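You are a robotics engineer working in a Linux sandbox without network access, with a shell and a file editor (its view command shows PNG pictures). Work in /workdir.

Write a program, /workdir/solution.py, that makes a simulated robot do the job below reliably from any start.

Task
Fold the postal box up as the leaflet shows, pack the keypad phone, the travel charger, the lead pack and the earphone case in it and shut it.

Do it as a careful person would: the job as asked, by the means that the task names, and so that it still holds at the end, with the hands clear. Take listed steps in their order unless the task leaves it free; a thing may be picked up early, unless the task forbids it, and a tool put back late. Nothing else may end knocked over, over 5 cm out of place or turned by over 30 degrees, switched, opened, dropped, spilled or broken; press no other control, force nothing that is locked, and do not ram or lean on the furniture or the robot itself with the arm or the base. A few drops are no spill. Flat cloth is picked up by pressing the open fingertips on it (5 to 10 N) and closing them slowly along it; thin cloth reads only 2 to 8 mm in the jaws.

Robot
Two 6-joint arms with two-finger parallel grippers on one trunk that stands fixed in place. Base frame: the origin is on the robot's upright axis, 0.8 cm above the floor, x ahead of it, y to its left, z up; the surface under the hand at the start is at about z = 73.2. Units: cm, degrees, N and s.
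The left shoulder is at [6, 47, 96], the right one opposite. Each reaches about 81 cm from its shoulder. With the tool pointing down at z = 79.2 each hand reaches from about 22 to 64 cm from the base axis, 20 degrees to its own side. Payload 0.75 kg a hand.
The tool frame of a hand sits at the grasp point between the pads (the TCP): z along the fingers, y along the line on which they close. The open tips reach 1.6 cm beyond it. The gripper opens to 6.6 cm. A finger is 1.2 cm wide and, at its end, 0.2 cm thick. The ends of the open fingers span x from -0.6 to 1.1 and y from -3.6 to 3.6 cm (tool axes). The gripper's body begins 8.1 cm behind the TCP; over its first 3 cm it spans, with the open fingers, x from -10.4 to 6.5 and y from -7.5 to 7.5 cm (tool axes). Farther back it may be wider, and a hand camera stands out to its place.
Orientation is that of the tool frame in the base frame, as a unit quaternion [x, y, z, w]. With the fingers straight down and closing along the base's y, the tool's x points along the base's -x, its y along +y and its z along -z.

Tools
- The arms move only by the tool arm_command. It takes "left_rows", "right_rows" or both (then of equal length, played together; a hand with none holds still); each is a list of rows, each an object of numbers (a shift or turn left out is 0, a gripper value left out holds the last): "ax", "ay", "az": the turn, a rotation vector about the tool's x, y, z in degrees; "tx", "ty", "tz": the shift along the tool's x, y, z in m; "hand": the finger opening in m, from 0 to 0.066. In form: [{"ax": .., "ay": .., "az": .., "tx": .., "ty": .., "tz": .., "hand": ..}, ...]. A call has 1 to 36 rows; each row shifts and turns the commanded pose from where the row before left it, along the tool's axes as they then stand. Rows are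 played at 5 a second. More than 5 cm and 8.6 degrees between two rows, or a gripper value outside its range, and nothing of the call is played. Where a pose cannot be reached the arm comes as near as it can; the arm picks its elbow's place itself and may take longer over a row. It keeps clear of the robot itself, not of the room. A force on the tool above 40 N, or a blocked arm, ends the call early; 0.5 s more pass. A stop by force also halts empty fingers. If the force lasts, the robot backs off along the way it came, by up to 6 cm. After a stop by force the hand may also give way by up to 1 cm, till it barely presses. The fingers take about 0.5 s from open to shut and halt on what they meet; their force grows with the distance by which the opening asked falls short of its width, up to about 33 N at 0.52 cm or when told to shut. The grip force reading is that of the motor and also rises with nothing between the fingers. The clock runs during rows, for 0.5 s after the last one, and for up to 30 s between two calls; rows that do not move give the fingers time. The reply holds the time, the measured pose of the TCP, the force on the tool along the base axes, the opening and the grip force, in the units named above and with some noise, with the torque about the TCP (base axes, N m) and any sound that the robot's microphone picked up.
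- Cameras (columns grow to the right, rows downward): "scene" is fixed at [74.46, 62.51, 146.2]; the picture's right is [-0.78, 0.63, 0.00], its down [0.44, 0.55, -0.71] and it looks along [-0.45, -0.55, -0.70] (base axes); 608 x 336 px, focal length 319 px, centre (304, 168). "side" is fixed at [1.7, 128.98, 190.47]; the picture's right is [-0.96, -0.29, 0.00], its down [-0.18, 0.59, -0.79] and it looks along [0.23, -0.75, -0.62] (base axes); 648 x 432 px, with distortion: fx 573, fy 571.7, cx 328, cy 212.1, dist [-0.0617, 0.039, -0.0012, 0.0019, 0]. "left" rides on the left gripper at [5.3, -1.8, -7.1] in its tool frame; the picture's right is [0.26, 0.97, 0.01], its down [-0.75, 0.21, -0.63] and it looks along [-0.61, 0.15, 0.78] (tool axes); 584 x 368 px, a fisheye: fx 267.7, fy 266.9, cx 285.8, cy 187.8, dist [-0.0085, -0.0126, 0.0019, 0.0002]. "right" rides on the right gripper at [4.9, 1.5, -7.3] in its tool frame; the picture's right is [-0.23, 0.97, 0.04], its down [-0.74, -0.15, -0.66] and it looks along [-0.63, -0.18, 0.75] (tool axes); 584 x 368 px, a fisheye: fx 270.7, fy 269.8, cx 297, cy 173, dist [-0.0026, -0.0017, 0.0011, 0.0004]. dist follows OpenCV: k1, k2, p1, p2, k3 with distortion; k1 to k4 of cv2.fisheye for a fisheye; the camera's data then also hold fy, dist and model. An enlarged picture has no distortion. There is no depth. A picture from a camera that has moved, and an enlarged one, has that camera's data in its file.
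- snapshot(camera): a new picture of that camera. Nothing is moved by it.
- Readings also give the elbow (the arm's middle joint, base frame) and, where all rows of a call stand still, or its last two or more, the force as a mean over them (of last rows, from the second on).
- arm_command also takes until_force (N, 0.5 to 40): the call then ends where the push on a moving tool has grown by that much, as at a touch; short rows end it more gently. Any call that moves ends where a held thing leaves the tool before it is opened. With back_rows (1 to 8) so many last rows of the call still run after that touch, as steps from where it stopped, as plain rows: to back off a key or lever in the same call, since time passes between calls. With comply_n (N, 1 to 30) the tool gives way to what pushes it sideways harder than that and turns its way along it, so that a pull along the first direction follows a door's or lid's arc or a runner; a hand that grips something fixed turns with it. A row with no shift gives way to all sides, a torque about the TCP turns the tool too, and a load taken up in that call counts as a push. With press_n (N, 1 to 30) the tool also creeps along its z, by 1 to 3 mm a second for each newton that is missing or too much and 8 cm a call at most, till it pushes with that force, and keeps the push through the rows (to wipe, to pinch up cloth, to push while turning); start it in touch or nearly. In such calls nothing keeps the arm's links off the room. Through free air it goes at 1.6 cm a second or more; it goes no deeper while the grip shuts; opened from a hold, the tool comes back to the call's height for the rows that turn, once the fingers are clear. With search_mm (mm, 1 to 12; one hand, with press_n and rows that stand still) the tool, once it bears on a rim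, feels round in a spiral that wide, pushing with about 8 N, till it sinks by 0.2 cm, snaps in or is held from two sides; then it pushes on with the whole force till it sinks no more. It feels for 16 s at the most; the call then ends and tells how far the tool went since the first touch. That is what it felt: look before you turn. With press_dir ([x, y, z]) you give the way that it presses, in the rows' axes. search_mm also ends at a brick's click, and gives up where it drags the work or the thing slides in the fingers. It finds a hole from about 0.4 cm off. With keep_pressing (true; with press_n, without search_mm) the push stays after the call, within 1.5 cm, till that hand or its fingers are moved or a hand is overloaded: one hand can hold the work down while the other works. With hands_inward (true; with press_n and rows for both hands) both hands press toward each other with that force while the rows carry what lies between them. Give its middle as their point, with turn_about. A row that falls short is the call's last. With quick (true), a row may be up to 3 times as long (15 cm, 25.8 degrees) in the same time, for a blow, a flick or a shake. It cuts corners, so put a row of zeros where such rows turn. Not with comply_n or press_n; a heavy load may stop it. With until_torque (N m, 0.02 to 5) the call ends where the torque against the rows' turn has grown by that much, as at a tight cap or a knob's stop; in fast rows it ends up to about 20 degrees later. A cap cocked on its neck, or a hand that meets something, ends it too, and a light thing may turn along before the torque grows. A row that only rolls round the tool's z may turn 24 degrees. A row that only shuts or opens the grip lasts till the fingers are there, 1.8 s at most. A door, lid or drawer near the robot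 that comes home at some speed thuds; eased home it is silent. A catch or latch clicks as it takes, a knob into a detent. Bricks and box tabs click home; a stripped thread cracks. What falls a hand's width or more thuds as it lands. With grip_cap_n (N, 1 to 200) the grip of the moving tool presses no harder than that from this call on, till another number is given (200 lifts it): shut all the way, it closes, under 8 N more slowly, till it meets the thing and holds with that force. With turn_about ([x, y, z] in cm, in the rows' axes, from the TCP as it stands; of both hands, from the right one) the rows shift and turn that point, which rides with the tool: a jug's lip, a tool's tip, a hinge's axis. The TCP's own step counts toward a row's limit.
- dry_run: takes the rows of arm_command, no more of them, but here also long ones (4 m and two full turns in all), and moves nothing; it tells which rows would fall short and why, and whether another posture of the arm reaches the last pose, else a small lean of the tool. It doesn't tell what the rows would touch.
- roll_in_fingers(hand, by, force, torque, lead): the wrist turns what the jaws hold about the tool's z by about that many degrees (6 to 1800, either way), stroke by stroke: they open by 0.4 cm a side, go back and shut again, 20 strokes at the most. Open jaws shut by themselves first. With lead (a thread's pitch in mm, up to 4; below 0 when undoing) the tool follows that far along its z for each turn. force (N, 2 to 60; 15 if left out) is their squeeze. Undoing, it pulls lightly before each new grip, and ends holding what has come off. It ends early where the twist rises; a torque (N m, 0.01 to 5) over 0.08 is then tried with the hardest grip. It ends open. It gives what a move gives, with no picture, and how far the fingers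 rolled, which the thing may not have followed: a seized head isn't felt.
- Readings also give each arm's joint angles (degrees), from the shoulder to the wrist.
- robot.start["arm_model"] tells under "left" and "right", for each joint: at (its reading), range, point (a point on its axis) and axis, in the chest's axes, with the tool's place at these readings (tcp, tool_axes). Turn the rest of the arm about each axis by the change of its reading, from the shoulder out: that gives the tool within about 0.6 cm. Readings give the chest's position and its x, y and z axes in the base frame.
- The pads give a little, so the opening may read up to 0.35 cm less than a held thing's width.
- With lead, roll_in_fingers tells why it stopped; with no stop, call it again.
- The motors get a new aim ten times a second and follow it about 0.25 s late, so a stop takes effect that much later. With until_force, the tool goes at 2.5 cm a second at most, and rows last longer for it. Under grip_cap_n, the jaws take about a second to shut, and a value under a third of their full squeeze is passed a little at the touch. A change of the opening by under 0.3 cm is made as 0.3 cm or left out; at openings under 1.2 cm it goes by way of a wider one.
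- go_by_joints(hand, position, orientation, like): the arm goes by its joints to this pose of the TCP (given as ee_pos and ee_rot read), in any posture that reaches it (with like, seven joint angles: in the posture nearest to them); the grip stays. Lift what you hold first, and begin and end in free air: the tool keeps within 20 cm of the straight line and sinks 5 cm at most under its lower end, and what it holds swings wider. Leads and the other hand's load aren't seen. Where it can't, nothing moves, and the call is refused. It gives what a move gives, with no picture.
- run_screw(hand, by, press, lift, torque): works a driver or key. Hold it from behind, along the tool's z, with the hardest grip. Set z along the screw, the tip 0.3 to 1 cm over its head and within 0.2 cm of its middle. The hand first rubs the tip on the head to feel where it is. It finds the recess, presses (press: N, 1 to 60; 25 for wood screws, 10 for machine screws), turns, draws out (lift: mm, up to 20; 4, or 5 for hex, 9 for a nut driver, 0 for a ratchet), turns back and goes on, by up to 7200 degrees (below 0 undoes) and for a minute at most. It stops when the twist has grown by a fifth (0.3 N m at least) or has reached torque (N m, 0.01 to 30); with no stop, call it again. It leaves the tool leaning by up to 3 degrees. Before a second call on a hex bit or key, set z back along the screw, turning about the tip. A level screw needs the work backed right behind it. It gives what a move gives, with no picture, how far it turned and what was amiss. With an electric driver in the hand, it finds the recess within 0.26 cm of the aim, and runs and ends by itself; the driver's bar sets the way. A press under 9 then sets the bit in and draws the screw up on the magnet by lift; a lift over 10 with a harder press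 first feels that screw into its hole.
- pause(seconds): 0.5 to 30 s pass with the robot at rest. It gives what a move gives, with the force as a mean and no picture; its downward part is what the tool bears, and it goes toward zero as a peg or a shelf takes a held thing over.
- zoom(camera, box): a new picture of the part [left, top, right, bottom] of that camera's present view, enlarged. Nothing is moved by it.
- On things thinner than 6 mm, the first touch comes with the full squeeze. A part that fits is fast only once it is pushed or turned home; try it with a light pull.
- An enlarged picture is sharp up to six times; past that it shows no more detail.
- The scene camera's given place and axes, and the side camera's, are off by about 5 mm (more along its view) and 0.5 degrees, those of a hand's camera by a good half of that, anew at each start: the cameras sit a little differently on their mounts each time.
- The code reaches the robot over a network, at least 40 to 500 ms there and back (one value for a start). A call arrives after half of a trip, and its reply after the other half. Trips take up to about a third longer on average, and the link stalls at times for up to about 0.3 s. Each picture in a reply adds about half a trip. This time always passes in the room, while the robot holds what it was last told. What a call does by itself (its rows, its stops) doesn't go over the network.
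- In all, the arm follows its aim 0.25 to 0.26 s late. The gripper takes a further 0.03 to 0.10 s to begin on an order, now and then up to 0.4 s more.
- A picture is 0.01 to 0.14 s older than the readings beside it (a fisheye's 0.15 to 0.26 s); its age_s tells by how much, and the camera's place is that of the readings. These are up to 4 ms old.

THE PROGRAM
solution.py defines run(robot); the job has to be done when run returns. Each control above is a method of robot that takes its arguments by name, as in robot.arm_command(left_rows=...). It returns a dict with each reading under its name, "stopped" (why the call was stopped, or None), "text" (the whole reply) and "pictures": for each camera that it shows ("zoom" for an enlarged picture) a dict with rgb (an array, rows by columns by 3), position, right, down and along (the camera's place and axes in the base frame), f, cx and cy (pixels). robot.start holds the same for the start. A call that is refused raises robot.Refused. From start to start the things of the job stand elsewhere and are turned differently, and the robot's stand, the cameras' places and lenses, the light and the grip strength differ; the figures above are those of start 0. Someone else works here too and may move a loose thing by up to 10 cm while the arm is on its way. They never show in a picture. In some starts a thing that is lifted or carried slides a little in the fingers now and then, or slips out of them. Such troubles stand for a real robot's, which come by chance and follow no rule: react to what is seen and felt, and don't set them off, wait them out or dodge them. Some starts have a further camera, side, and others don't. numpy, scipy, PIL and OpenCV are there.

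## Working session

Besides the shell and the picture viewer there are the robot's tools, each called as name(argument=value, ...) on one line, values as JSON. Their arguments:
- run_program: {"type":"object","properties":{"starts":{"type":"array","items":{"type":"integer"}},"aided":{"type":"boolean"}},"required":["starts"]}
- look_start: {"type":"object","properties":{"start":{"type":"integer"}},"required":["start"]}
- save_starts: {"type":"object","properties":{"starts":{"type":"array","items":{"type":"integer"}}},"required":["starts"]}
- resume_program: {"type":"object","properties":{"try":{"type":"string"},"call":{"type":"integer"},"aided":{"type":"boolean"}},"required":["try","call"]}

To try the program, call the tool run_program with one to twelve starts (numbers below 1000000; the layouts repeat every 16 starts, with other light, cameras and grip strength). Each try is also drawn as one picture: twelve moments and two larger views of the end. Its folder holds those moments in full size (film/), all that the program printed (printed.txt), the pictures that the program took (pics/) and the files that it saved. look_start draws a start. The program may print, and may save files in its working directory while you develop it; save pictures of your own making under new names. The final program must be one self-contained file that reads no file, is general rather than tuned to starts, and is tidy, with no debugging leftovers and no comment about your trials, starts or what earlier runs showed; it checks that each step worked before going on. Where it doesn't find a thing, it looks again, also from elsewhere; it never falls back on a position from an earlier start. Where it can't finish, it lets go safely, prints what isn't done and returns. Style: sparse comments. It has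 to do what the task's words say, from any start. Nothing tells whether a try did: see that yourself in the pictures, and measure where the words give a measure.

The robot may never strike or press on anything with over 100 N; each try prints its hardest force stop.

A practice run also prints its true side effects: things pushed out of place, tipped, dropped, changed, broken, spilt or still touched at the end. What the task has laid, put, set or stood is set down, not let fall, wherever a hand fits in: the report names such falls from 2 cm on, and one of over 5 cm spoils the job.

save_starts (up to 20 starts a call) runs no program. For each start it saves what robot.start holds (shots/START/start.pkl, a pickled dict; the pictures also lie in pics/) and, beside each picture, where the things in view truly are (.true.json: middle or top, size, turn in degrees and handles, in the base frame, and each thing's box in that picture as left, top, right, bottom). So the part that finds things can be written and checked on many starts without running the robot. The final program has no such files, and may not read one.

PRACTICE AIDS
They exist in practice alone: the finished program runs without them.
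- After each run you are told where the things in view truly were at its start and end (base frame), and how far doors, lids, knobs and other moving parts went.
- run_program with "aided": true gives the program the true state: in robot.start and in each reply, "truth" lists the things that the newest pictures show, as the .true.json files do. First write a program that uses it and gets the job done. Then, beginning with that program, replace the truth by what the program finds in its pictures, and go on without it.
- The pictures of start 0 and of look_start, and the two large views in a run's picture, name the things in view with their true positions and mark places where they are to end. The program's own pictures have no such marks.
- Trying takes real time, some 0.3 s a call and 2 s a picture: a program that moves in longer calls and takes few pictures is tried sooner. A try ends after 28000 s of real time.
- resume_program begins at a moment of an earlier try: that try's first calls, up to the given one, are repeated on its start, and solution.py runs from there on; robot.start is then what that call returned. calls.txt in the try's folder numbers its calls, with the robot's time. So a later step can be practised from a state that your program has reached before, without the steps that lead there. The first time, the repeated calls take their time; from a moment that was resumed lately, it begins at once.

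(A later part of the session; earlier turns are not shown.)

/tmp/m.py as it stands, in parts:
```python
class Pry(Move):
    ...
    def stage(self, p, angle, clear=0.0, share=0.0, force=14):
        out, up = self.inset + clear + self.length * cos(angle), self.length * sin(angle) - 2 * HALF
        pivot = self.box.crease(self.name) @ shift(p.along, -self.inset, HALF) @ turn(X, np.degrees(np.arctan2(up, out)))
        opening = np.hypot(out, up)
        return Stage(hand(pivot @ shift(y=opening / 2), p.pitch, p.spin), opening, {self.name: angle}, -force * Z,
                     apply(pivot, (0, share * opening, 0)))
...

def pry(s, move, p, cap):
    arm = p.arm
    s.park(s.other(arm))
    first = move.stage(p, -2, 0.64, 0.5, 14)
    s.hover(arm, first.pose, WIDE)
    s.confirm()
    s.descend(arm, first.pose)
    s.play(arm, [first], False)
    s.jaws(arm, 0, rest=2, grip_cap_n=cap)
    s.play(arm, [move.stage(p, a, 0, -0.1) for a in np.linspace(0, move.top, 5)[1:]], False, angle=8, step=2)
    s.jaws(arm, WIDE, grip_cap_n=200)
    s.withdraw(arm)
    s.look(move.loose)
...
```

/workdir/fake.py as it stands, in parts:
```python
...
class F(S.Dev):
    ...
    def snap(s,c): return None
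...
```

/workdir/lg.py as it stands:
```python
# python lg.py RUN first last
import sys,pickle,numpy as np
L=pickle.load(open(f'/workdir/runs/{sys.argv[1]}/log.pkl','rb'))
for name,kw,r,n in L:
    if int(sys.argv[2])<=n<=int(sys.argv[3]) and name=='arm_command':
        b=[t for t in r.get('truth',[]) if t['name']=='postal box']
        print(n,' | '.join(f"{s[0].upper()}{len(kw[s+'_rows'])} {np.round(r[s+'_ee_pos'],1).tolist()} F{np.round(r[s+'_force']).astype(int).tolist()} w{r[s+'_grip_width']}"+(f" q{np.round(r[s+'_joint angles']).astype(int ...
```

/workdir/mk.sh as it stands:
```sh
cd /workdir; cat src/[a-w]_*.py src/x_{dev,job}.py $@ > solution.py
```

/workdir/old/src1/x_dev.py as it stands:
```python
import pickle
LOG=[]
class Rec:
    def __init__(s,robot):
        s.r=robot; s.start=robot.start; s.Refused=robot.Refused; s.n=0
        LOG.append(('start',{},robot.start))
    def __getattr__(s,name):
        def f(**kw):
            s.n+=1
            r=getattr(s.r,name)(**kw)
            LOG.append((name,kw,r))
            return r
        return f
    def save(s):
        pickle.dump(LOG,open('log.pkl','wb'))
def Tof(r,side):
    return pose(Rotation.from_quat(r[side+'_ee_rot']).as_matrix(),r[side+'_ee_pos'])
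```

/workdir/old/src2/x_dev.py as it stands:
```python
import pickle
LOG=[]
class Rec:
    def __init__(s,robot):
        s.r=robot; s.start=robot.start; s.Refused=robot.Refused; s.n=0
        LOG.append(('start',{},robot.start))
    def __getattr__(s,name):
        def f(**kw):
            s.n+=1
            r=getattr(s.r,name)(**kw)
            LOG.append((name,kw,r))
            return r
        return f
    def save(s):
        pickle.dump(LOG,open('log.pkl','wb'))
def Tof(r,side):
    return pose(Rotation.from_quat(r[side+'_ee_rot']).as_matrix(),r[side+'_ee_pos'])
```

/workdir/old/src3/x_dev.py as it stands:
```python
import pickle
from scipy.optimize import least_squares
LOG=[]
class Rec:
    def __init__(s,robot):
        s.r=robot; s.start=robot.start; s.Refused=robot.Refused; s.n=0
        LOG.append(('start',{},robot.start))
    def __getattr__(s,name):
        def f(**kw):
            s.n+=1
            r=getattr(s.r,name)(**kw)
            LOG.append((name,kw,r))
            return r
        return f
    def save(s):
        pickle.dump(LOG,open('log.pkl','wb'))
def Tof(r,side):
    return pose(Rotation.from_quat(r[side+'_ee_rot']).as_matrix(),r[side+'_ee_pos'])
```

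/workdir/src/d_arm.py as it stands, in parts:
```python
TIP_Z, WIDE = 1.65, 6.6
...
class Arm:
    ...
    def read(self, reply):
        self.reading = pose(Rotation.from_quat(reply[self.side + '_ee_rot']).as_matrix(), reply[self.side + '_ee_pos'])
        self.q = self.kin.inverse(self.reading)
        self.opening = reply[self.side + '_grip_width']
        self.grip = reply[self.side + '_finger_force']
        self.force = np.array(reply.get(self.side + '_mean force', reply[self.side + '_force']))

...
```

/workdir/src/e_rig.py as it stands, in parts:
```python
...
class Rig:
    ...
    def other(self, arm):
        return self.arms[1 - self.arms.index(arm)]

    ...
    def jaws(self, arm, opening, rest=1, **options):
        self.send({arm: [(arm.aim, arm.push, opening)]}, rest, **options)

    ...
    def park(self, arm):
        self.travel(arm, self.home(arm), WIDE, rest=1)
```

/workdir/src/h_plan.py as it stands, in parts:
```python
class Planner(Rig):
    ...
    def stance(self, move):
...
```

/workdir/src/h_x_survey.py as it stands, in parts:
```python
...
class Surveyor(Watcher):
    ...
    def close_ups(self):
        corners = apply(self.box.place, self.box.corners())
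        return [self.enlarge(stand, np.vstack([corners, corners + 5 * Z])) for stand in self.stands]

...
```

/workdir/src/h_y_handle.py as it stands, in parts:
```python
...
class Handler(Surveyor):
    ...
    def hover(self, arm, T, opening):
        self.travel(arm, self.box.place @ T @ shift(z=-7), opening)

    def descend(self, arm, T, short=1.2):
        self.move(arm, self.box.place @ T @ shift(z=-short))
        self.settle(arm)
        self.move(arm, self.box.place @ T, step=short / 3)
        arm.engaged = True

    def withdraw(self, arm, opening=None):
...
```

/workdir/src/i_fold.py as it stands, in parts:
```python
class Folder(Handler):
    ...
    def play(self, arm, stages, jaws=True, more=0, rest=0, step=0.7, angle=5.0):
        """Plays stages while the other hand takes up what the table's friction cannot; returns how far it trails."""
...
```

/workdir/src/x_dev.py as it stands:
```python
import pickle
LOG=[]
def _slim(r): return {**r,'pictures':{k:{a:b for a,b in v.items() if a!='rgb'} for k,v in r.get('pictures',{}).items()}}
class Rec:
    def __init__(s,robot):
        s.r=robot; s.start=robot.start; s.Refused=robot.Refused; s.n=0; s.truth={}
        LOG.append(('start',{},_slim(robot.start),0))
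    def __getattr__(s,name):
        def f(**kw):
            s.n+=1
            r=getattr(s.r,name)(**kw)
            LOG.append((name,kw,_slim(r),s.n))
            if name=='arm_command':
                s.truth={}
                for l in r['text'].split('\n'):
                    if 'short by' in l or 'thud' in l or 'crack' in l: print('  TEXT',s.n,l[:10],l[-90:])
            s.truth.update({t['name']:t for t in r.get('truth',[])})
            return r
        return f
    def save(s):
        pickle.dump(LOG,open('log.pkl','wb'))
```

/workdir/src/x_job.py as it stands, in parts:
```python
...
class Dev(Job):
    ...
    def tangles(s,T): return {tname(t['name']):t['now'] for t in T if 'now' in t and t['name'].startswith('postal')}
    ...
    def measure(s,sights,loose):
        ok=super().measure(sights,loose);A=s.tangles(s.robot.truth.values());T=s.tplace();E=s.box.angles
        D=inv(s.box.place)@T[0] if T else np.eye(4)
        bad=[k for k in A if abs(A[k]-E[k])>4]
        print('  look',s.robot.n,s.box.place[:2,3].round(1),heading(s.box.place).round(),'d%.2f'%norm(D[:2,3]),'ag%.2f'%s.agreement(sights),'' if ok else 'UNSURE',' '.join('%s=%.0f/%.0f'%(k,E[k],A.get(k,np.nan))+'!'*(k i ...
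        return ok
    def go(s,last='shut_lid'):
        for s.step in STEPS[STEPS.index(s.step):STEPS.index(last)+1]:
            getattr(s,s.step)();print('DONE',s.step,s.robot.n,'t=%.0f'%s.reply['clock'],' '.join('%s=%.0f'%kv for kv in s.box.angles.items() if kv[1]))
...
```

run_program(starts=[22,28,18], aided=true)

```text
start 22: the program ran to its end; ended at 456 s after 288 calls; force stops 0; side effects: none; picture: runs/075_start22/film.png
truly, at the start (base frame, cm): postal box middle [42.6, 4.8, 75.0], turned -170.0 degrees; keypad phone middle [28.9, 32.0, 75.7], turned 128.0 degrees; postal box inside top [42.6, 4.6, 75.1], turned -170.0 degrees; travel charger middle [50.0, 32.9, 75.8], turned 174.0 degrees; lead pack middle [46.4, -41.3, 75.8], turned -123.0 degrees; earphone case middle [38.7, -36.0, 75.8], turned -59.0 degrees; postal box right back ear middle [31.0, -8.4, 75.0], turned to 0.0 degrees (shut 90.0, open 0.0); postal box right front ear middle [27.2, 13.6, 75.0], turned to -0.0 degrees (shut 90.0, open 0.0); postal box wall top middle [40.2, 18.5, 75.0], turned to -0.0 degrees (shut 90.0, open 0.0); postal box right lid wing middle [33.9, -19.1, 75.0], turned to 0.0 degrees (shut 90.0, open 0.0); postal box inner wall middle [39.7, 21.2, 75.0], turned to -0.0 degrees (shut 90.0, open 0.0); postal box front wall middle [40.7, 15.7, 75.0], turned to -0.0 degrees (shut 90.0, open 0.0); postal box right side middle [29.1, 2.5, 75.0], turned to 0.0 degrees (shut 90.0, open 0.0); postal box back wall middle [44.4, -6.2, 75.0], turned to -0.0 degrees (shut 90.0, open 0.0); postal box lid middle [46.2, -16.6, 75.0], turned to 0.0 degrees (shut 90.0, open 0.0); postal box left front ear middle [54.1, 18.2, 75.0], turned to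 -0.0 degrees (shut 90.0, open 0.0)
truly, at the end (base frame, cm): postal box middle [43.6, 3.8, 75.0], turned -163.0 degrees; keypad phone middle [24.7, 25.1, 75.7], turned 131.0 degrees; postal box inside top [43.6, 3.6, 75.1], turned -163.0 degrees; travel charger middle [50.0, 32.9, 75.8], turned 174.0 degrees; lead pack middle [46.4, -41.3, 75.8], turned -123.0 degrees; earphone case middle [38.7, -36.0, 75.8], turned -59.0 degrees; postal box right back ear middle [33.8, -10.7, 75.3], turned to 6.1 degrees (shut 90.0, open 0.0); postal box right side middle [30.5, -0.2, 75.0], turned to -0.0 degrees (shut 90.0, open 0.0); postal box back wall middle [46.8, -6.9, 75.0], turned to -0.0 degrees (shut 90.0, open 0.0); postal box right lid wing middle [37.9, -21.0, 75.0], turned to 0.2 degrees (shut 90.0, open 0.0); postal box right front ear middle [27.3, 10.6, 75.0], turned to 0.0 degrees (shut 90.0, open 0.0); postal box lid middle [49.9, -17.0, 75.0], turned to 0.0 degrees (shut 90.0, open 0.0); postal box front wall middle [40.3, 14.4, 75.0], turned to -0.0 degrees (shut 90.0, open 0.0); postal box inner wall middle [38.8, 19.7, 75.5], turned to -0.3 degrees (shut 90.0, open 0.0); postal box wall top middle [39.5, 17.1, 75.0], turned to 10.3 degrees (shut 90.0, open 0.0); postal box lid flap middle [52.8, -26.6, 75.8], turned to 23.0 degrees (shut 90.0, open 0.0)
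truly, parts that move: postal box right back ear turns from 90 (shut) to 0 (open) degrees: 0 at the start, 0 to 27.5 on the way, 6.1 at the end; postal box right front ear turns from 90 (shut) to 0 (open) degrees: -0 at the start, -0 to 0.1 on the way, 0 at the end; postal box wall top turns from 90 (shut) to 0 (open) degrees: -0 at the start, -0 to 29.2 on the way, 10.3 at the end; postal box right lid wing turns from 90 (shut) to 0 (open) degrees: 0 at the start, 0 to 0.8 on the way, 0.2 at the end; postal box inner wall turns from 90 (shut) to 0 (open) degrees: -0 at the start, -0.4 to 15.2 on the way, -0.3 at the end; postal box front wall turns from 90 (shut) to 0 (open) degrees: -0 at the start, -0 to 8.3 on the way, -0 at the end; postal box right side turns from 90 (shut) to 0 (open) degrees: 0 at the start, -0.1 to 0.4 on the way, -0 at the end; postal box back wall turns from 90 (shut) to 0 (open) degrees: -0 at the start, -0 to 0.1 on the way, -0 at the end

start 28: the program ran to its end; ended at 487 s after 307 calls; force stops 0; side effects: none; picture: runs/075_start28/film.png
truly, at the start (base frame, cm): postal box middle [42.2, -2.1, 73.6], turned -176.0 degrees; keypad phone middle [43.6, 25.2, 74.2], turned 86.0 degrees; postal box inside top [42.2, -2.2, 73.7], turned -176.0 degrees; travel charger middle [47.7, -45.6, 74.5], turned 55.0 degrees; lead pack middle [63.3, 21.8, 74.5], turned -115.0 degrees; earphone case middle [59.1, -34.2, 74.4], turned -70.0 degrees; postal box back wall middle [42.9, -13.2, 73.6], turned to -0.0 degrees (shut 90.0, open 0.0); postal box lid middle [43.5, -23.7, 73.6], turned to 0.0 degrees (shut 90.0, open 0.0); postal box right back ear middle [29.3, -13.9, 73.6], turned to 0.0 degrees (shut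 90.0, open 0.0); postal box right lid wing middle [31.0, -24.8, 73.6], turned to 0.0 degrees (shut 90.0, open 0.0); postal box right front ear middle [27.9, 8.3, 73.6], turned to -0.0 degrees (shut 90.0, open 0.0); postal box wall top middle [41.3, 11.8, 73.6], turned to -0.0 degrees (shut 90.0, open 0.0); postal box inner wall middle [41.2, 14.6, 73.6], turned to -0.0 degrees (shut 90.0, open 0.0); postal box front wall middle [41.5, 9.1, 73.6], turned to -0.0 degrees (shut 90.0, open 0.0); postal box lid flap middle [44.2, -33.9, 73.6], turned to 0.0 degrees (shut 90.0, open 0.0); postal box right side middle [28.6, -2.9, 73.6], turned to 0.0 degrees (shut 90.0, open 0.0)
truly, at the end (base frame, cm): postal box middle [44.2, -0.6, 73.6], turned -179.0 degrees; keypad phone middle [43.6, 25.2, 74.2], turned 86.0 degrees; postal box inside top [44.2, -0.7, 73.7], turned -179.0 degrees; travel charger middle [47.7, -45.6, 74.5], turned 55.0 degrees; lead pack middle [63.3, 21.8, 74.5], turned -115.0 degrees; earphone case middle [59.2, -34.2, 74.4], turned -71.0 degrees; postal box right back ear middle [30.8, -11.7, 74.3], turned to 10.0 degrees (shut 90.0, open 0.0); postal box right side middle [30.6, -0.7, 73.8], turned to 6.0 degrees (shut 90.0, open 0.0); postal box back wall middle [44.3, -11.7, 73.6], turned to -0.0 degrees (shut 90.0, open 0.0); postal box right lid wing middle [31.8, -22.7, 73.6], turned to 0.4 degrees (shut 90.0, open 0.0); postal box lid middle [44.4, -22.3, 73.6], turned to -0.0 degrees (shut 90.0, open 0.0); postal box right front ear middle [30.5, 10.5, 74.3], turned to 9.2 degrees (shut 90.0, open 0.0); postal box front wall middle [44.1, 10.6, 73.6], turned to 0.1 degrees (shut 90.0, open 0.0); postal box inner wall middle [44.0,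 15.9, 74.5], turned to 2.1 degrees (shut 90.0, open 0.0); postal box left back ear middle [57.9, -11.5, 73.6], turned to 0.0 degrees (shut 90.0, open 0.0); postal box lid flap middle [44.5, -32.4, 73.6], turned to 0.1 degrees (shut 90.0, open 0.0)
truly, parts that move: postal box back wall turns from 90 (shut) to 0 (open) degrees: -0 at the start, -0 to -0 on the way, -0 at the end; postal box lid turns from 90 (shut) to 0 (open) degrees: 0 at the start, 0 to 0 on the way, -0 at the end; postal box right back ear turns from 90 (shut) to 0 (open) degrees: 0 at the start, 0 to 30.9 on the way, 10 at the end; postal box right lid wing turns from 90 (shut) to 0 (open) degrees: 0 at the start, 0 to 0.4 on the way, 0.4 at the end; postal box right front ear turns from 90 (shut) to 0 (open) degrees: -0 at the start, -0 to 28.9 on the way, 9.2 at the end; postal box wall top turns from 90 (shut) to 0 (open) degrees: -0 at the start, -0 to 39.5 on the way, 16.1 at the end; postal box inner wall turns from 90 (shut) to 0 (open) degrees: -0 at the start, -0 to 16.5 on the way, 2.1 at the end; postal box front wall turns from 90 (shut) to 0 (open) degrees: -0 at the start, -0 to 4.7 on the way, 0.1 at the end

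start 18: the program ran to its end; ended at 361 s after 235 calls; force stops 0; side effects: none; picture: runs/075_start18/film.png
truly, at the start (base frame, cm): postal box middle [38.7, -1.3, 74.0], turned 140.0 degrees; keypad phone middle [38.5, 40.2, 74.7], turned -29.0 degrees; postal box inside top [38.6, -1.5, 74.1], turned 140.0 degrees; travel charger middle [25.7, 26.3, 74.9], turned -51.0 degrees; lead pack middle [52.4, -27.7, 74.8], turned -64.0 degrees; earphone case middle [60.1, -41.7, 74.9], turned 87.0 degrees; postal box right front ear middle [35.5, 16.0, 74.0], turned to -0.0 degrees (shut 90.0, open 0.0); postal box right side middle [28.3, 7.4, 74.0], turned to 0.0 degrees (shut 90.0, open 0.0); postal box front wall middle [45.9, 7.2, 74.0], turned to -0.0 degrees (shut 90.0, open 0.0); postal box wall top middle [47.7, 9.3, 74.0], turned to -0.0 degrees (shut 90.0, open 0.0); postal box back wall middle [31.5, -9.8, 74.0], turned to -0.0 degrees (shut 90.0, open 0.0); postal box inner wall middle [49.4, 11.4, 74.0], turned to -0.0 degrees (shut 90.0, open 0.0); postal box lid middle [24.7, -18.0, 74.0], turned to -0.0 degrees (shut 90.0, open 0.0); postal box right back ear middle [21.2, -1.1, 74.0], turned to 0.0 degrees (shut 90.0, open 0.0); postal box left back ear middle [42.0, -18.6, 74.0], turned to 0.0 degrees (shut 90.0, open 0.0); postal box left lid wing middle [34.1, -26.3, 74.0], turned to 0.0 degrees (shut 90.0, open 0.0)
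truly, at the end (base frame, cm): postal box middle [38.0, -2.4, 74.0], turned 135.0 degrees; keypad phone middle [38.5, 40.2, 74.7], turned -29.0 degrees; postal box inside top [37.9, -2.5, 74.1], turned 135.0 degrees; travel charger middle [25.7, 26.3, 74.9], turned -51.0 degrees; lead pack middle [52.4, -27.7, 74.8], turned -64.0 degrees; earphone case middle [60.1, -41.7, 74.9], turned 87.0 degrees; postal box left back ear middle [39.7, -19.8, 74.7], turned to 8.7 degrees (shut 90.0, open 0.0); postal box left side middle [47.6, -12.1, 74.3], turned to 8.1 degrees (shut 90.0, open 0.0); postal box back wall middle [30.1, -10.2, 74.0], turned to -0.0 degrees (shut 90.0, open 0.0); postal box left lid wing middle [31.1, -26.8, 74.7], turned to 22.8 degrees (shut 90.0, open 0.0); postal box lid middle [22.6, -17.7, 74.0], turned to 0.0 degrees (shut 90.0, open 0.0); postal box left front ear middle [55.6, -4.2, 74.3], turned to 0.0 degrees (shut 90.0, open 0.0); postal box front wall middle [45.9, 5.4, 74.0], turned to 0.2 degrees (shut 90.0, open 0.0); postal box wall top middle [47.9, 7.3, 74.1], turned to 19.2 degrees (shut 90.0, open 0.0); postal box right back ear middle [20.6, -0.5, 74.3], turned to 0.0 degrees (shut 90.0, open 0.0); postal box inner wall middle [49.7, 9.2, 75.0], turned to -1.3 degrees (shut 90.0, open 0.0)
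truly, parts that move: postal box right front ear turns from 90 (shut) to 0 (open) degrees: -0 at the start, -0 to 26.5 on the way, 6.8 at the end; postal box right side turns from 90 (shut) to 0 (open) degrees: 0 at the start, 0 to 31.1 on the way, 6.3 at the end; postal box front wall turns from 90 (shut) to 0 (open) degrees: -0 at the start, -0 to 10.8 on the way, 0.2 at the end; postal box wall top turns from 90 (shut) to 0 (open) degrees: -0 at the start, -0 to 33.2 on the way, 19.2 at the end; postal box back wall turns from 90 (shut) to 0 (open) degrees: -0 at the start, -0.1 to -0 on the way, -0 at the end; postal box inner wall turns from 90 (shut) to 0 (open) degrees: -0 at the start, -1.4 to 14.8 on the way, -1.3 at the end; postal box lid turns from 90 (shut) to 0 (open) degrees: -0 at the start, -0 to 0.1 on the way, 0 at the end; postal box right back ear turns from 90 (shut) to 0 (open) degrees: 0 at the start, 0 to 0 on the way, 0 at the end
```

```bash
cd /workdir && for s in 22 28 18; do grep -v '^    \. [0-9]*   e\|look.*ag0...   *$' runs/075_start$s/dev.txt | tr -s ' ' | sed 's/m0.0//; s/ lean=.*score=...//; s/ fault.*score=...//; s/look.*ag0...//' | cut -c1-80; done
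```

```text
survey 65 [-0.1 0.19 0.06]
DONE survey 65 t=134 
 plan lift side+ along=-1.1 pitch=-16.9 right
 . 82 side+ 38/0 e [-4.8 3.5 0.2] w 6.6  box [-1. 0.2 0. ] 1 0 
  side+=-0/0 front ear+=0/0 back ear+=1/0
 . 93 side+ 38/0 e [-3.6 2.6 -0.1] w 6.6  box [-1. 0.1 0. ] 1 0 
  side+=-0/0 front ear+=0/0 back ear+=1/0
 plan pry side- along=-0.6 pitch=-27.1 spin=180.0 left
 . 112 side- -2/0 e [-0.1 -0.3 0. ] w 6.56  box [ 0.1 -0.1 0. ] 0 0 
 . 114 side- 32/0 e [ 1.2 -0.6 -0.8] w 1.62  box [-0.1 -0.1 0. ] 0 0 
  side-=1/0
 . 132 side- -2/0 e [ 0.1 -0.3 0. ] w 6.56  box [ 0.1 -0.1 0. ] 0 0 
 . 134 side- 32/1 e [ 0.7 -0.7 -0.4] w 3.78  box [ 0. -0.3 0. ] 0 0 
  side-=1/1
 plan lift wing+ along=1.5 pitch=-3.4 right
 . 158 wing+ 38/0 e [-2.2 1.5 0.7] w 6.6  box [ 0.6 -0.3 0. ] 3 0 
  wing+=1/0
 . 168 wing+ 38/0 e [-2. 1.4 0.9] w 6.6  box [ 0.5 -0.2 0. ] 2 0 
  wing+=0/0
 plan lift flap along=1.4 pitch=19.1 right
 . 194 flap 38/42 e [-0.1 -0.2 0.4] w 6.6  box [ 0.1 -0.1 0. ] -1 0 
  flap=22/23
 plan lift rim along=0.5 pitch=-4.9 left
 . 220 front 9/8 rim 44/29 inner 13/15 e [ 0.3 -0.8 -0.6] w 6.6  box [0.1 0.1 0.
  front=1/0 rim=9/10
 plan pry front ear+ along=-0.0 pitch=0.0 spin=180.0 left
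 . 239 front ear+ -2/0 e [-0. 0. 0.1] w 6.56  box [ 0.1 -0. 0. ] 0 0 
 . 241 front ear+ 30/0 e [ 0. -0.1 -0.7] w 3.02  box [ 0.1 -0.1 0. ] 0 0 
  front ear+=0/0
 plan pry front ear- along=-0.0 pitch=-12.1 spin=180.0 left
 . 259 front ear- -2/0 e [ 0.1 -0.1 0.1] w 6.52  box [0.1 0. 0. ] 0 0 
 . 261 front ear- 30/-0 e [-0.1 -0.6 -1. ] w 1.92  box [ 0.1 -0.1 0. ] 0 0 
  front ear-=-1/0
 plan pry back ear+ along=-0.0 pitch=-0.0 spin=180.0 right
 . 279 back ear+ -2/0 e [0.2 0. 0.1] w 6.56  box [0.1 0. 0. ] 0 0 
 . 281 back ear+ 30/28 e [-0. 0.6 -0.1] w 4.92  box [-0.4 0.3 0. ] -1 0 
  back ear+=5/6
survey 63 [-0.82 0.3 -0.15]
DONE survey 63 t=118 
 plan pry side+ along=-0.0 pitch=-0.0 spin=0.0 right
 . 74 side+ -2/0 e [ 0.1 -0.1 0. ] w 6.6  box [-0. -0. -0.] 0 0 
 . 76 side+ 32/0 e [-0.6 0.2 -0.6] w 2.7  box [ 0.4 0. -0. ] 0 0 
  side+=1/0
 . 94 side+ -2/0 e [-0.1 -0. -0. ] w 6.6  box [-0.1 -0.1 -0. ] -1 0 
 . 96 side+ 32/31 e [ 0.2 -0. -0. ] w 5.72  box [ 0.1 -0.1 -0. ] -1 0 
  UNSURE side+=12/10
  UNSURE side+=12/10
  UNSURE side+=12/10
 plan pry wing+ along=0.0 pitch=-0.0 spin=0.0 right
 . 120 wing+ -2/0 e [0.1 0.1 0. ] w 6.6  box [-0.1 -0. -0. ] 0 0 
 . 122 wing+ 36/0 e [-0.1 0.1 -0.4] w 3.52  box [ 0.1 -0. -0. ] -1 0 
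  UNSURE wing+=-2/0
  UNSURE wing+=-2/0
  UNSURE wing+=-2/0
 . 145 wing+ -2/0 e [-0.1 -0. 0.1] w 6.53  box [ 0. -0. -0.] -1 0 
 . 147 wing+ 36/0 e [-0. 0. -0.5] w 2.8  box [ 0.1 -0. -0. ] -1 0 
  wing+=-0/0
 plan pry wing- along=0.1 pitch=5.9 spin=0.0 right
 . 165 wing- -2/0 e [ 0. 0.1 -0. ] w 6.55  box [-0. 0. -0.] -1 0 
 . 167 wing- 36/0 e [ 0.8 0.2 -0.5] w 3.17  box [ 0.1 0.1 -0. ] -1 0 
  wing-=-0/0
 . 185 wing- -2/0 e [-0.1 0.2 -0. ] w 6.5  box [-0. -0. -0.] -1 0 
 . 187 wing- 36/0 e [ 0.5 0.6 -0.4] w 3.85  box [ 0.1 0.3 -0. ] 0 0 
  wing-=-0/0
 plan pry flap along=-0.0 pitch=0.0 spin=180.0 right
 . 205 flap -2/0 e [0.2 0.1 0. ] w 6.55  box [ 0. -0.1 -0. ] 0 0 
 . 207 flap 36/0 e [ 0.3 -0.3 -0.5] w 3.27  box [-0. 0.1 -0. ] 0 0 
  flap=-0/0
 . 225 flap -2/0 e [ 0.4 0.2 -0. ] w 6.58  box [ 0. -0.1 -0. ] -1 0 
 . 227 flap 36/0 e [ 0.4 -0.2 -0.3] w 4.4  box [-0.1 0. -0. ] -1 0 
  flap=-0/0
 plan lift rim along=0.1 pitch=2.2 left
 . 251 front 9/5 rim 44/40 inner 13/16 e [ 0.3 -0.3 -0.5] w 6.6  box [ 0.1 0.1 -
  front=0/-0 rim=18/16
 plan pry front ear+ along=-0.0 pitch=-0.0 spin=180.0 left
 . 270 front ear+ -2/0 e [ 0.1 -0.1 -0.3] w 6.58  box [ 0.1 -0. -0. ] -1 0 
 . 272 front ear+ 30/29 e [-0.1 -0.3 -0.4] w 5.65  box [ 0.4 0.7 -0. ] -5 0 
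  UNSURE front ear+=8/9
  front ear+=9/9
 plan pry back ear+ along=0.0 pitch=0.0 spin=180.0 right
 . 292 back ear+ -2/0 e [ 0.1 0.1 -0.1] w 6.55  box [ 0. -0. -0.] 0 0 
 . 294 back ear+ 30/31 e [ 0. 0.6 -0.2] w 5.65  box [ 0.1 0.1 -0. ] 2 0 
  UNSURE back ear+=10/10
  UNSURE back ear+=12/10
  UNSURE back ear+=11/10
survey 64 [-0.15 -0.04 0.12]
DONE survey 64 t=118 
 plan lift side+ along=-0.0 pitch=1.2 left
 . 81 side+ 38/0 e [-1.7 -1.5 0.6] w 6.6  box [ 0.4 0.1 -0. ] 0 0 
  side+=-0/0 front ear+=0/0 back ear+=-1/0
 . 91 side+ 38/31 e [ 0.3 -0.3 -0.5] w 6.6  box [-0. -0. -0.] 0 0 
  side+=11/11 front ear+=-0/0 back ear+=-0/0
 plan lift side- along=0.9 pitch=25.1 right
 . 116 side- 38/39 e [0.1 0.1 0.2] w 6.6  box [ 0.1 -0. -0. ] 0 0 
  side-=17/16 front ear-=-0/0 back ear-=-0/0
 plan lift wing- along=-1.7 pitch=-8.2 right
 . 140 wing- 38/62 e [ 1.7 -0.6 1.4] w 6.6  box [ 0.1 -0. -0. ] -1 0 
  wing-=24/25
 plan lift rim along=-0.7 pitch=-7.3 left
 . 166 front 9/11 rim 44/33 inner 13/15 e [-0.2 -0.4 0.1] w 6.6  box [-0.1 0.2 -
  front=1/0 rim=17/19
 plan pry front ear+ along=0.0 pitch=-0.0 spin=0.0 left
 . 185 front ear+ -2/0 e [-0.1 -0. -0.3] w 6.6  box [-0. 0. -0.] 0 0 
 . 187 front ear+ 30/26 e [-0.2 -0.5 -0.3] w 4.96  box [ 0.3 0.8 -0. ] -2 0 
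  front ear+=6/7
 plan pry front ear- along=-0.1 pitch=-27.3 spin=0.0 left
 . 205 front ear- -2/0 e [ 0.2 0.3 -0.4] w 6.56  box [0.1 0.1 0.3] 0 2 
 . 207 front ear- 30/0 e [ 0.6 0.9 -1.4] w 1.92  box [0. 0.2 0.3] 2 2 
 TEXT 208 left hand 1 (row 1: the arm can't take that pose from this posture; sh
  front ear-=-0/-0
 plan pry back ear- along=-0.0 pitch=-0.0 spin=0.0 right
 . 226 back ear- -2/0 e [ 0.2 0.3 -0.3] w 6.56  box [-0.2 0. 0.1] -1 0 
 . 228 back ear- 30/30 e [ 0.1 0.4 -0.5] w 5.28  box [-0.6 -1. 0.2] -5 1 
  back ear-=8/9
```

```bash
cd /workdir && for s in 22 28 18; do grep -B1 '^    \. [0-9]* [a-z+-]* \(38\|9\)/' runs/075_start$s/dev.txt | grep -v '^--' | tr -s ' ' | sed 's/m0.0//' | cut -c1-62 | paste - -; done; python lg.py 075_start28 73 76 | cut -c1-70;  python lg.py 075_start28 93 96 | cut -c1-70;  python lg.py 075_start28 119 122 | cut -c1-70
```

```text
 . 81 e [-0. 0.5 0.1] w 6.6  box [ 0.1 -0. 0. ] 0 0 	 . 82 side+ 38/0 e [-4.8 3.5 0.2] w 6.6  box [-1. 0.2 0. ] 1 0
 . 92 e [-0.1 0.1 0.1] w 6.6  box [0.1 0. 0. ] 0 0 	 . 93 side+ 38/0 e [-3.6 2.6 -0.1] w 6.6  box [-1. 0.1 0. ] 1 
 . 157 e [-0.4 0.4 0. ] w 6.6  box [ 0.3 -0.1 0. ] 2 0 	 . 158 wing+ 38/0 e [-2.2 1.5 0.7] w 6.6  box [ 0.6 -0.3 0. ] 
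 . 167 e [-0.3 0.7 0. ] w 6.6  box [ 0.2 -0.2 0. ] 1 0 	 . 168 wing+ 38/0 e [-2. 1.4 0.9] w 6.6  box [ 0.5 -0.2 0. ] 2
 . 193 e [-0. -0.1 0.2] w 6.6  box [ 0.1 -0.1 0. ] -1 0 	 . 194 flap 38/42 e [-0.1 -0.2 0.4] w 6.6  box [ 0.1 -0.1 0. ]
 . 219 e [ 0.3 0. -0.1] w 6.6  box [0.1 0. 0. ] 0 0 	 . 220 front 9/8 rim 44/29 inner 13/15 e [ 0.3 -0.8 -0.6] w 6.
 . 250 e [ 0.3 0.1 -0. ] w 6.6  box [ 0.1 0.1 -0. ] -1 0 	 . 251 front 9/5 rim 44/40 inner 13/16 e [ 0.3 -0.3 -0.5] w 6.
 . 80 e [ 0.1 -0.3 -0.1] w 6.6  box [ 0.2 0.1 -0. ] 0 0 	 . 81 side+ 38/0 e [-1.7 -1.5 0.6] w 6.6  box [ 0.4 0.1 -0. ] 
 . 90 e [-0.1 -0.4 -0. ] w 6.6  box [-0. -0. -0.] 0 0 	 . 91 side+ 38/31 e [ 0.3 -0.3 -0.5] w 6.6  box [-0. -0. -0.] 
 . 115 e [ 0.1 0.2 -0. ] w 6.6  box [ 0.1 -0. -0. ] 0 0 	 . 116 side- 38/39 e [0.1 0.1 0.2] w 6.6  box [ 0.1 -0. -0. ] 
 . 139 e [ 0.4 -0.5 0.3] w 6.6  box [ 0.1 -0. -0. ] -1 0 	 . 140 wing- 38/62 e [ 1.7 -0.6 1.4] w 6.6  box [ 0.1 -0. -0. 
 . 165 e [-0. 0. 0.1] w 6.6  box [-0.1 0.1 -0. ] 0 0 	 . 166 front 9/11 rim 44/33 inner 13/15 e [-0.2 -0.4 0.1] w 6.
73 R4 [28.4, -1.8, 75.5] F[-3, -5, 4] w6.6 box ([42.2, -2.1, 73.6], -1
74 R2 [28.3, -1.9, 75.2] F[3, 8, 14] w6.6 box ([42.2, -2.1, 73.6], -17
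75 R3 [28.5, -2.0, 75.2] F[0, -2, 13] w5.8 box ([42.1, -2.1, 73.6], -1
76 R5 [30.6, -2.2, 75.8] F[-3, -4, 10] w2.7 box ([41.8, -2.2, 73.6], -
93 R4 [29.1, -1.7, 75.4] F[-4, -7, 3] w6.6 box ([42.9, -1.9, 73.6], -1
94 R2 [29.1, -1.7, 75.2] F[0, 1, 15] w6.6 box ([42.9, -1.9, 73.6], -17
95 R3 [29.3, -1.8, 75.2] F[3, 5, 15] w5.95 box ([42.7, -1.9, 73.6], -1
96 R5 [30.4, -1.8, 76.3] F[-10, -10, 20] w5.72 box ([42.7, -1.9, 73.6]
119 R4 [31.7, -23.4, 75.3] F[-6, -4, 6] w6.6 box ([43.3, -1.8, 73.6], 
120 R1 [31.7, -23.4, 75.2] F[-1, 1, 18] w6.6 box ([43.3, -1.8, 73.6], 
121 R3 [31.4, -23.4, 75.2] F[0, 2, 20] w5.97 box ([43.1, -1.8, 73.6], 
122 R4 [33.4, -23.5, 75.8] F[-5, -3, 12] w3.52 box ([43.1, -1.8, 73.6]
```

```bash
cd /workdir && python - <<'E'
s=open('/tmp/m.py').read()
s=s[:s.index('def pry(')]+'''
def pry(s, move, p):
    arm = p.arm
    s.park(s.other(arm))
    s.hover(arm, move.stage(p, -2, 0.64).pose, WIDE)
    out=[]
    for cap,F in ((4,14),(8,14),(14,24),(22,28),(4,14),(14,24)):
        s.measure([s.snap(arm)]+s.close_ups()[:1],())
        first = move.stage(p, -2, 0.64, 0.3, F)
        s.descend(arm, first.pose)
        s.play(arm, [first], False)
        s.jaws(arm, 0, rest=6, grip_cap_n=cap)
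        w=arm.opening;g=arm.grip
        s.play(arm, [move.stage(p, a, 0, -0.1, F) for a in (0,4,8)], False)
        A=s.tangles(s.reply['truth']).get(move.name,np.nan)
        out.append('N%d w%.2f g%.0f ->%.0f w%.2f'%(cap,w,g,A,arm.opening))
        s.jaws(arm, WIDE, grip_cap_n=200)
        s.withdraw(arm)
    print('PRY',move.name,p.arm.side,'%.0f'%p.pitch,' | '.join(out))
def main(robot):
    s=Dev(robot);s.go('survey')
    for i,(name,length,top) in enumerate((('side+',4.91,32),('side-',4.91,32),('wing+',4.13,36),('wing-',4.13,36),('flap',4.2,36),('rim',5.22,42))):
        try:
            move=Pry(s.box,name,length,top);p=s.stance(move)
            if p.fault<1: pry(s,move,p)
        except Failed as e:
            print('PRY',e)
            for arm in s.arms: s.withdraw(arm,WIDE)
'''
open('/tmp/m.py','w').write(s)
E
bash mk.sh /tmp/m.py
```

```text
(no output)
```

run_program(starts=[22,28], aided=true)

```text
start 22: the program ran to its end; ended at 659 s after 385 calls; force stops 2, the hardest at 51 N; side effects: none; picture: runs/076_start22/film.png
truly, at the start (base frame, cm): postal box middle [42.6, 4.8, 75.0], turned -170.0 degrees; keypad phone middle [28.9, 32.0, 75.7], turned 128.0 degrees; postal box inside top [42.6, 4.6, 75.1], turned -170.0 degrees; travel charger middle [50.0, 32.9, 75.8], turned 174.0 degrees; lead pack middle [46.4, -41.3, 75.8], turned -123.0 degrees; earphone case middle [38.7, -36.0, 75.8], turned -59.0 degrees; postal box right back ear middle [31.0, -8.4, 75.0], turned to 0.0 degrees (shut 90.0, open 0.0); postal box right front ear middle [27.2, 13.6, 75.0], turned to -0.0 degrees (shut 90.0, open 0.0); postal box wall top middle [40.2, 18.5, 75.0], turned to -0.0 degrees (shut 90.0, open 0.0); postal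 box right lid wing middle [33.9, -19.1, 75.0], turned to 0.0 degrees (shut 90.0, open 0.0); postal box inner wall middle [39.7, 21.2, 75.0], turned to -0.0 degrees (shut 90.0, open 0.0); postal box front wall middle [40.7, 15.7, 75.0], turned to -0.0 degrees (shut 90.0, open 0.0); postal box right side middle [29.1, 2.5, 75.0], turned to 0.0 degrees (shut 90.0, open 0.0); postal box back wall middle [44.4, -6.2, 75.0], turned to -0.0 degrees (shut 90.0, open 0.0); postal box lid middle [46.2, -16.6, 75.0], turned to 0.0 degrees (shut 90.0, open 0.0); postal box left front ear middle [54.1, 18.2, 75.0], turned to -0.0 degrees (shut 90.0, open 0.0)
truly, at the end (base frame, cm): postal box middle [41.9, 5.3, 75.0], turned -165.0 degrees; keypad phone middle [24.8, 25.3, 75.7], turned 127.0 degrees; postal box inside top [42.0, 5.1, 75.1], turned -165.0 degrees; travel charger middle [50.0, 32.9, 75.8], turned 174.0 degrees; lead pack middle [46.4, -41.3, 75.8], turned -123.0 degrees; earphone case middle [38.7, -36.0, 75.8], turned -59.0 degrees; postal box inner wall middle [37.6, 21.4, 75.0], turned to 0.2 degrees (shut 90.0, open 0.0); postal box wall top middle [38.3, 18.7, 75.0], turned to 0.4 degrees (shut 90.0, open 0.0); postal box front wall middle [39.0, 16.1, 75.0], turned to -0.1 degrees (shut 90.0, open 0.0); postal box right front ear middle [25.9, 12.7, 75.0], turned to 0.1 degrees (shut 90.0, open 0.0); postal box left front ear middle [52.1, 19.7, 75.0], turned to 0.0 degrees (shut 90.0, open 0.0); postal box right side middle [28.8, 1.8, 75.0], turned to 0.0 degrees (shut 90.0, open 0.0); postal box left side middle [55.1, 8.8, 75.0], turned to 0.9 degrees (shut 90.0, open 0.0); postal box right lid wing middle [35.4, -19.3, 75.0], turned to 0.2 degrees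 (shut 90.0, open 0.0); postal box back wall middle [44.8, -5.4, 75.0], turned to 0.0 degrees (shut 90.0, open 0.0); postal box lid flap middle [50.1, -25.5, 75.0], turned to 0.1 degrees (shut 90.0, open 0.0)
truly, parts that move: postal box right back ear turns from 90 (shut) to 0 (open) degrees: 0 at the start, 0 to 0.1 on the way, 0.1 at the end; postal box right front ear turns from 90 (shut) to 0 (open) degrees: -0 at the start, -0 to 0.1 on the way, 0.1 at the end; postal box wall top turns from 90 (shut) to 0 (open) degrees: -0 at the start, -0 to 2.3 on the way, 0.4 at the end; postal box right lid wing turns from 90 (shut) to 0 (open) degrees: 0 at the start, 0 to 10.7 on the way, 0.2 at the end; postal box inner wall turns from 90 (shut) to 0 (open) degrees: -0 at the start, -0 to 7 on the way, 0.2 at the end; postal box front wall turns from 90 (shut) to 0 (open) degrees: -0 at the start, -0.1 to -0 on the way, -0.1 at the end; postal box right side turns from 90 (shut) to 0 (open) degrees: 0 at the start, 0 to 10.5 on the way, 0 at the end; postal box back wall turns from 90 (shut) to 0 (open) degrees: -0 at the start, -0.1 to -0 on the way, 0 at the end

start 28: the program ran to its end; ended at 525 s after 322 calls; force stops 5, the hardest at 49 N; side effects: none; picture: runs/076_start28/film.png
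truly, at the start (base frame, cm): postal box middle [42.2, -2.1, 73.6], turned -176.0 degrees; keypad phone middle [43.6, 25.2, 74.2], turned 86.0 degrees; postal box inside top [42.2, -2.2, 73.7], turned -176.0 degrees; travel charger middle [47.7, -45.6, 74.5], turned 55.0 degrees; lead pack middle [63.3, 21.8, 74.5], turned -115.0 degrees; earphone case middle [59.1, -34.2, 74.4], turned -70.0 degrees; postal box back wall middle [42.9, -13.2, 73.6], turned to -0.0 degrees (shut 90.0, open 0.0); postal box lid middle [43.5, -23.7, 73.6], turned to 0.0 degrees (shut 90.0, open 0.0); postal box right back ear middle [29.3, -13.9, 73.6], turned to 0.0 degrees (shut 90.0, open 0.0); postal box right lid wing middle [31.0, -24.8, 73.6], turned to 0.0 degrees (shut 90.0, open 0.0); postal box right front ear middle [27.9, 8.3, 73.6], turned to -0.0 degrees (shut 90.0, open 0.0); postal box wall top middle [41.3, 11.8, 73.6], turned to -0.0 degrees (shut 90.0, open 0.0); postal box inner wall middle [41.2, 14.6, 73.6], turned to -0.0 degrees (shut 90.0, open 0.0); postal box front wall middle [41.5, 9.1, 73.6], turned to -0.0 degrees (shut 90.0, open 0.0); postal box lid flap middle [44.2, -33.9, 73.6], turned to 0.0 degrees (shut 90.0, open 0.0); postal box right side middle [28.6, -2.9, 73.6], turned to 0.0 degrees (shut 90.0, open 0.0)
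truly, at the end (base frame, cm): postal box middle [44.0, 0.2, 73.6], turned -176.0 degrees; keypad phone middle [43.6, 25.2, 74.2], turned 86.0 degrees; postal box inside top [44.1, 0.0, 73.7], turned -176.0 degrees; travel charger middle [47.7, -45.6, 74.5], turned 55.0 degrees; lead pack middle [63.3, 21.8, 74.5], turned -115.0 degrees; earphone case middle [59.1, -34.2, 74.4], turned -70.0 degrees; postal box inner wall middle [43.0, 16.8, 73.7], turned to 0.6 degrees (shut 90.0, open 0.0); postal box wall top middle [43.1, 14.1, 73.6], turned to 1.3 degrees (shut 90.0, open 0.0); postal box front wall middle [43.3, 11.3, 73.6], turned to -0.0 degrees (shut 90.0, open 0.0); postal box right front ear middle [29.7, 10.5, 73.6], turned to 0.0 degrees (shut 90.0, open 0.0); postal box left front ear middle [56.9, 12.3, 73.6], turned to 0.0 degrees (shut 90.0, open 0.0); postal box right side middle [30.5, -0.7, 73.6], turned to 0.0 degrees (shut 90.0, open 0.0); postal box left side middle [57.6, 1.1, 73.6], turned to 0.0 degrees (shut 90.0, open 0.0); postal box right lid wing middle [32.9, -22.6, 73.6], turned to 0.1 degrees (shut 90.0, open 0.0); postal box lid flap middle [46.1, -31.6, 73.6], turned to 0.1 degrees (shut 90.0, open 0.0); postal box back wall middle [44.8, -10.9, 73.6], turned to -0.0 degrees (shut 90.0, open 0.0)
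truly, parts that move: postal box back wall turns from 90 (shut) to 0 (open) degrees: -0 at the start, -0.1 to -0 on the way, -0 at the end; postal box lid turns from 90 (shut) to 0 (open) degrees: 0 at the start, 0 to 0 on the way, 0 at the end; postal box right back ear turns from 90 (shut) to 0 (open) degrees: 0 at the start, 0 to 0.1 on the way, 0 at the end; postal box right lid wing turns from 90 (shut) to 0 (open) degrees: 0 at the start, 0 to 9.1 on the way, 0.1 at the end; postal box right front ear turns from 90 (shut) to 0 (open) degrees: -0 at the start, -0 to -0 on the way, 0 at the end; postal box wall top turns from 90 (shut) to 0 (open) degrees: -0 at the start, -0 to 5.5 on the way, 1.3 at the end; postal box inner wall turns from 90 (shut) to 0 (open) degrees: -0 at the start, -0 to 6 on the way, 0.6 at the end; postal box front wall turns from 90 (shut) to 0 (open) degrees: -0 at the start, -0.1 to -0 on the way, -0 at the end
```

```bash
cd /workdir && grep -h PRY runs/076_*/dev.txt
```

```text
PRY side+ left -0 N4 w6.06 g2 ->1 w3.98 | N8 w5.60 g8 ->10 w5.56 | N14 w5.78 g12 ->0 w5.22 | N22 w5.76 g19 ->0 w3.16 | N4 w5.82 g3 ->1 w2.92 | N14 w5.82 g12 ->10 w5.76
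PRY side- left -21 N4 w5.64 g5 ->1 w4.28 | N8 w5.76 g7 ->1 w3.00 | N14 w5.62 g12 ->1 w3.36 | N22 w5.64 g19 ->1 w1.06 | N4 w5.82 g5 ->1 w4.52 | N14 w5.76 g12 ->1 w3.96
PRY stopped in row 1 (right hand): the force on the tool passed its limit at 51 N (the readings are from after the stop); the commanded pose is now the measured one
PRY flap right 0 N4 w6.38 g4 ->0 w4.48 | N8 w5.62 g9 ->10 w5.58 | N14 w5.52 g12 ->10 w5.46 | N22 w5.60 g19 ->10 w5.42 | N4 w6.14 g4 ->0 w4.40 | N14 w5.68 g12 ->10 w5.64
PRY stopped in row 1 (left hand): the force on the tool passed its limit at 45 N (the readings are from after the stop); the commanded pose is now the measured one
PRY stopped in row 3 (right hand): the force on the tool passed its limit at 47 N (the readings are from after the stop); the commanded pose is now the measured one
PRY stopped in row 1 (right hand): the force on the tool passed its limit at 47 N (the readings are from after the stop); the commanded pose is now the measured one
PRY stopped in row 3 (right hand): the force on the tool passed its limit at 40 N (the readings are from after the stop); the commanded pose is now the measured one
PRY stopped in row 2 (right hand): the force on the tool passed its limit at 41 N (the readings are from after the stop); the commanded pose is now the measured one
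PRY stopped in row 1 (left hand): the force on the tool passed its limit at 49 N (the readings are from after the stop); the commanded pose is now the measured one
```

```bash
cd /workdir && cat lib.py; ls runs/073_start24/pics | sed -n '200,206p'; ls runs/073_start24 | grep look | tr '\n' ' '; grep -n '' runs/073_start24/calls.txt | sed -n '448,456p' | cut -c1-150
```

```text
import glob,json,pickle,sys,time,os
for _f in sorted(glob.glob('/workdir/src/[a-w]_*.py'))+['/workdir/src/x_dev.py']: exec(compile(open(_f).read(),_f,'exec'))
np.set_printoptions(precision=2,suppress=True,linewidth=200)
STARTS=sorted(int(d.split('/')[-1]) for d in glob.glob('/workdir/shots/*'))
def start(s): return pickle.load(open(f'/workdir/shots/{s}/start.pkl','rb'))
def truth(s):
    D={}
    for f in glob.glob(f'/workdir/shots/{s}/pics/000_*.true.json'):
        T=json.load(open(f));D.update({t['name']:t for t in (T if isinstance(T,list) else T['things'])})
    return D
def sheet(ims,cols,out='/tmp/o.png',scale=1):
    H=max(i.shape[0] for i in ims);W=max(i.shape[1] for i in ims);M=np.zeros((H*-(-len(ims)//cols),W*cols,3),np.uint8)
    for k,i in enumerate(ims):
        i=np.clip(i,0,255).astype(np.uint8);i=i if i.ndim==3 else i[...,None]
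        M[H*(k//cols):H*(k//cols)+i.shape[0],W*(k%cols):W*(k%cols)+i.shape[1]]=i
    cv2.imwrite(out,cv2.resize(M,None,fx=scale,fy=scale,interpolation=cv2.INTER_AREA if scale<1 else cv2.INTER_NEAREST)[...,::-1])
def overlay(J,S,reach=.3):
    ims=[]
    for s in S:
        im=np.clip(s.colour*1.3,0,255).astype(np.uint8);im[s.open<.5]//=2
        for m in J.matches([s],reach):
            for p,f in zip(m.px,m.found): cv2.circle(im,tuple(np.int32(p*16)),12,(0,255,0) if f else (255,0,0),-1,cv2.LINE_AA,4)
        ims.append(im)
    return ims
class _R:
    class Refused(Exception): pass
def replay(run,cls=None):
    L=pickle.load(open(glob.glob(f'/workdir/runs/{run}/log.pkl')[0],'rb'));r=_R();r.start=L[0][2]
    J=(cls or Folder)(r);S=[Sight(r.start['pictures'][c.side],c,J.arms) for c in J.stands+J.arms];J.n0=len(S)
    cams={c.side:c for c in J.stands+J.arms}
    for s in S: s.truth=r.start.get('truth')
    for name,kw,rep in L[1:]:
        if 'left_ee_pos' in rep:
            for a in J.arms: a.read(rep)
        if name in('snapshot','zoom'):
            S.append(Sight(list(rep['pictures'].values())[0],cams[kw['camera']],J.arms));S[-1].truth=rep.get('truth')
    return J,S,L
def surveyed(s):
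    J,S,L=replay(f'069_start{s}')
    J.find_blank(S[:J.n0]);J.find_leaflet(S[:J.n0]);n=len(S)-24
    J.calibrate(S[:n],(2,1,.6,.4));J.balance(S,apply(J.box.place,FACES.point),CARD_TINT,(40,85));J.calibrate(S,(2.5,2,1.5,1,.6,.4,.25));return J,S,L
288_zoom.png
289_left.json
289_left.png
290_right.json
290_right.png
300_zoom.json
300_zoom.png
look111.ck look122.ck look145.ck look214.ck look228.ck look240.ck look253.ck look265.ck look287.ck look298.ck look312.ck look329.ck look344.ck look359.ck look374.ck look384.ck look398.ck look409.ck look424.ck look435.ck look449.ck look466.ck look481.ck look498.ck look513.ck look530.ck look544.ck look79.ck look88.ck look99.ck 448:448 752.9 s arm_command
449:449 754.7 s arm_command
450:450 754.9 s zoom
451:451 755.3 s zoom
452:452 755.7 s snapshot
453:453 756.1 s snapshot
454:454 759.8 s arm_command
455:455 760.0 s snapshot
456:456 764.1 s arm_command
```

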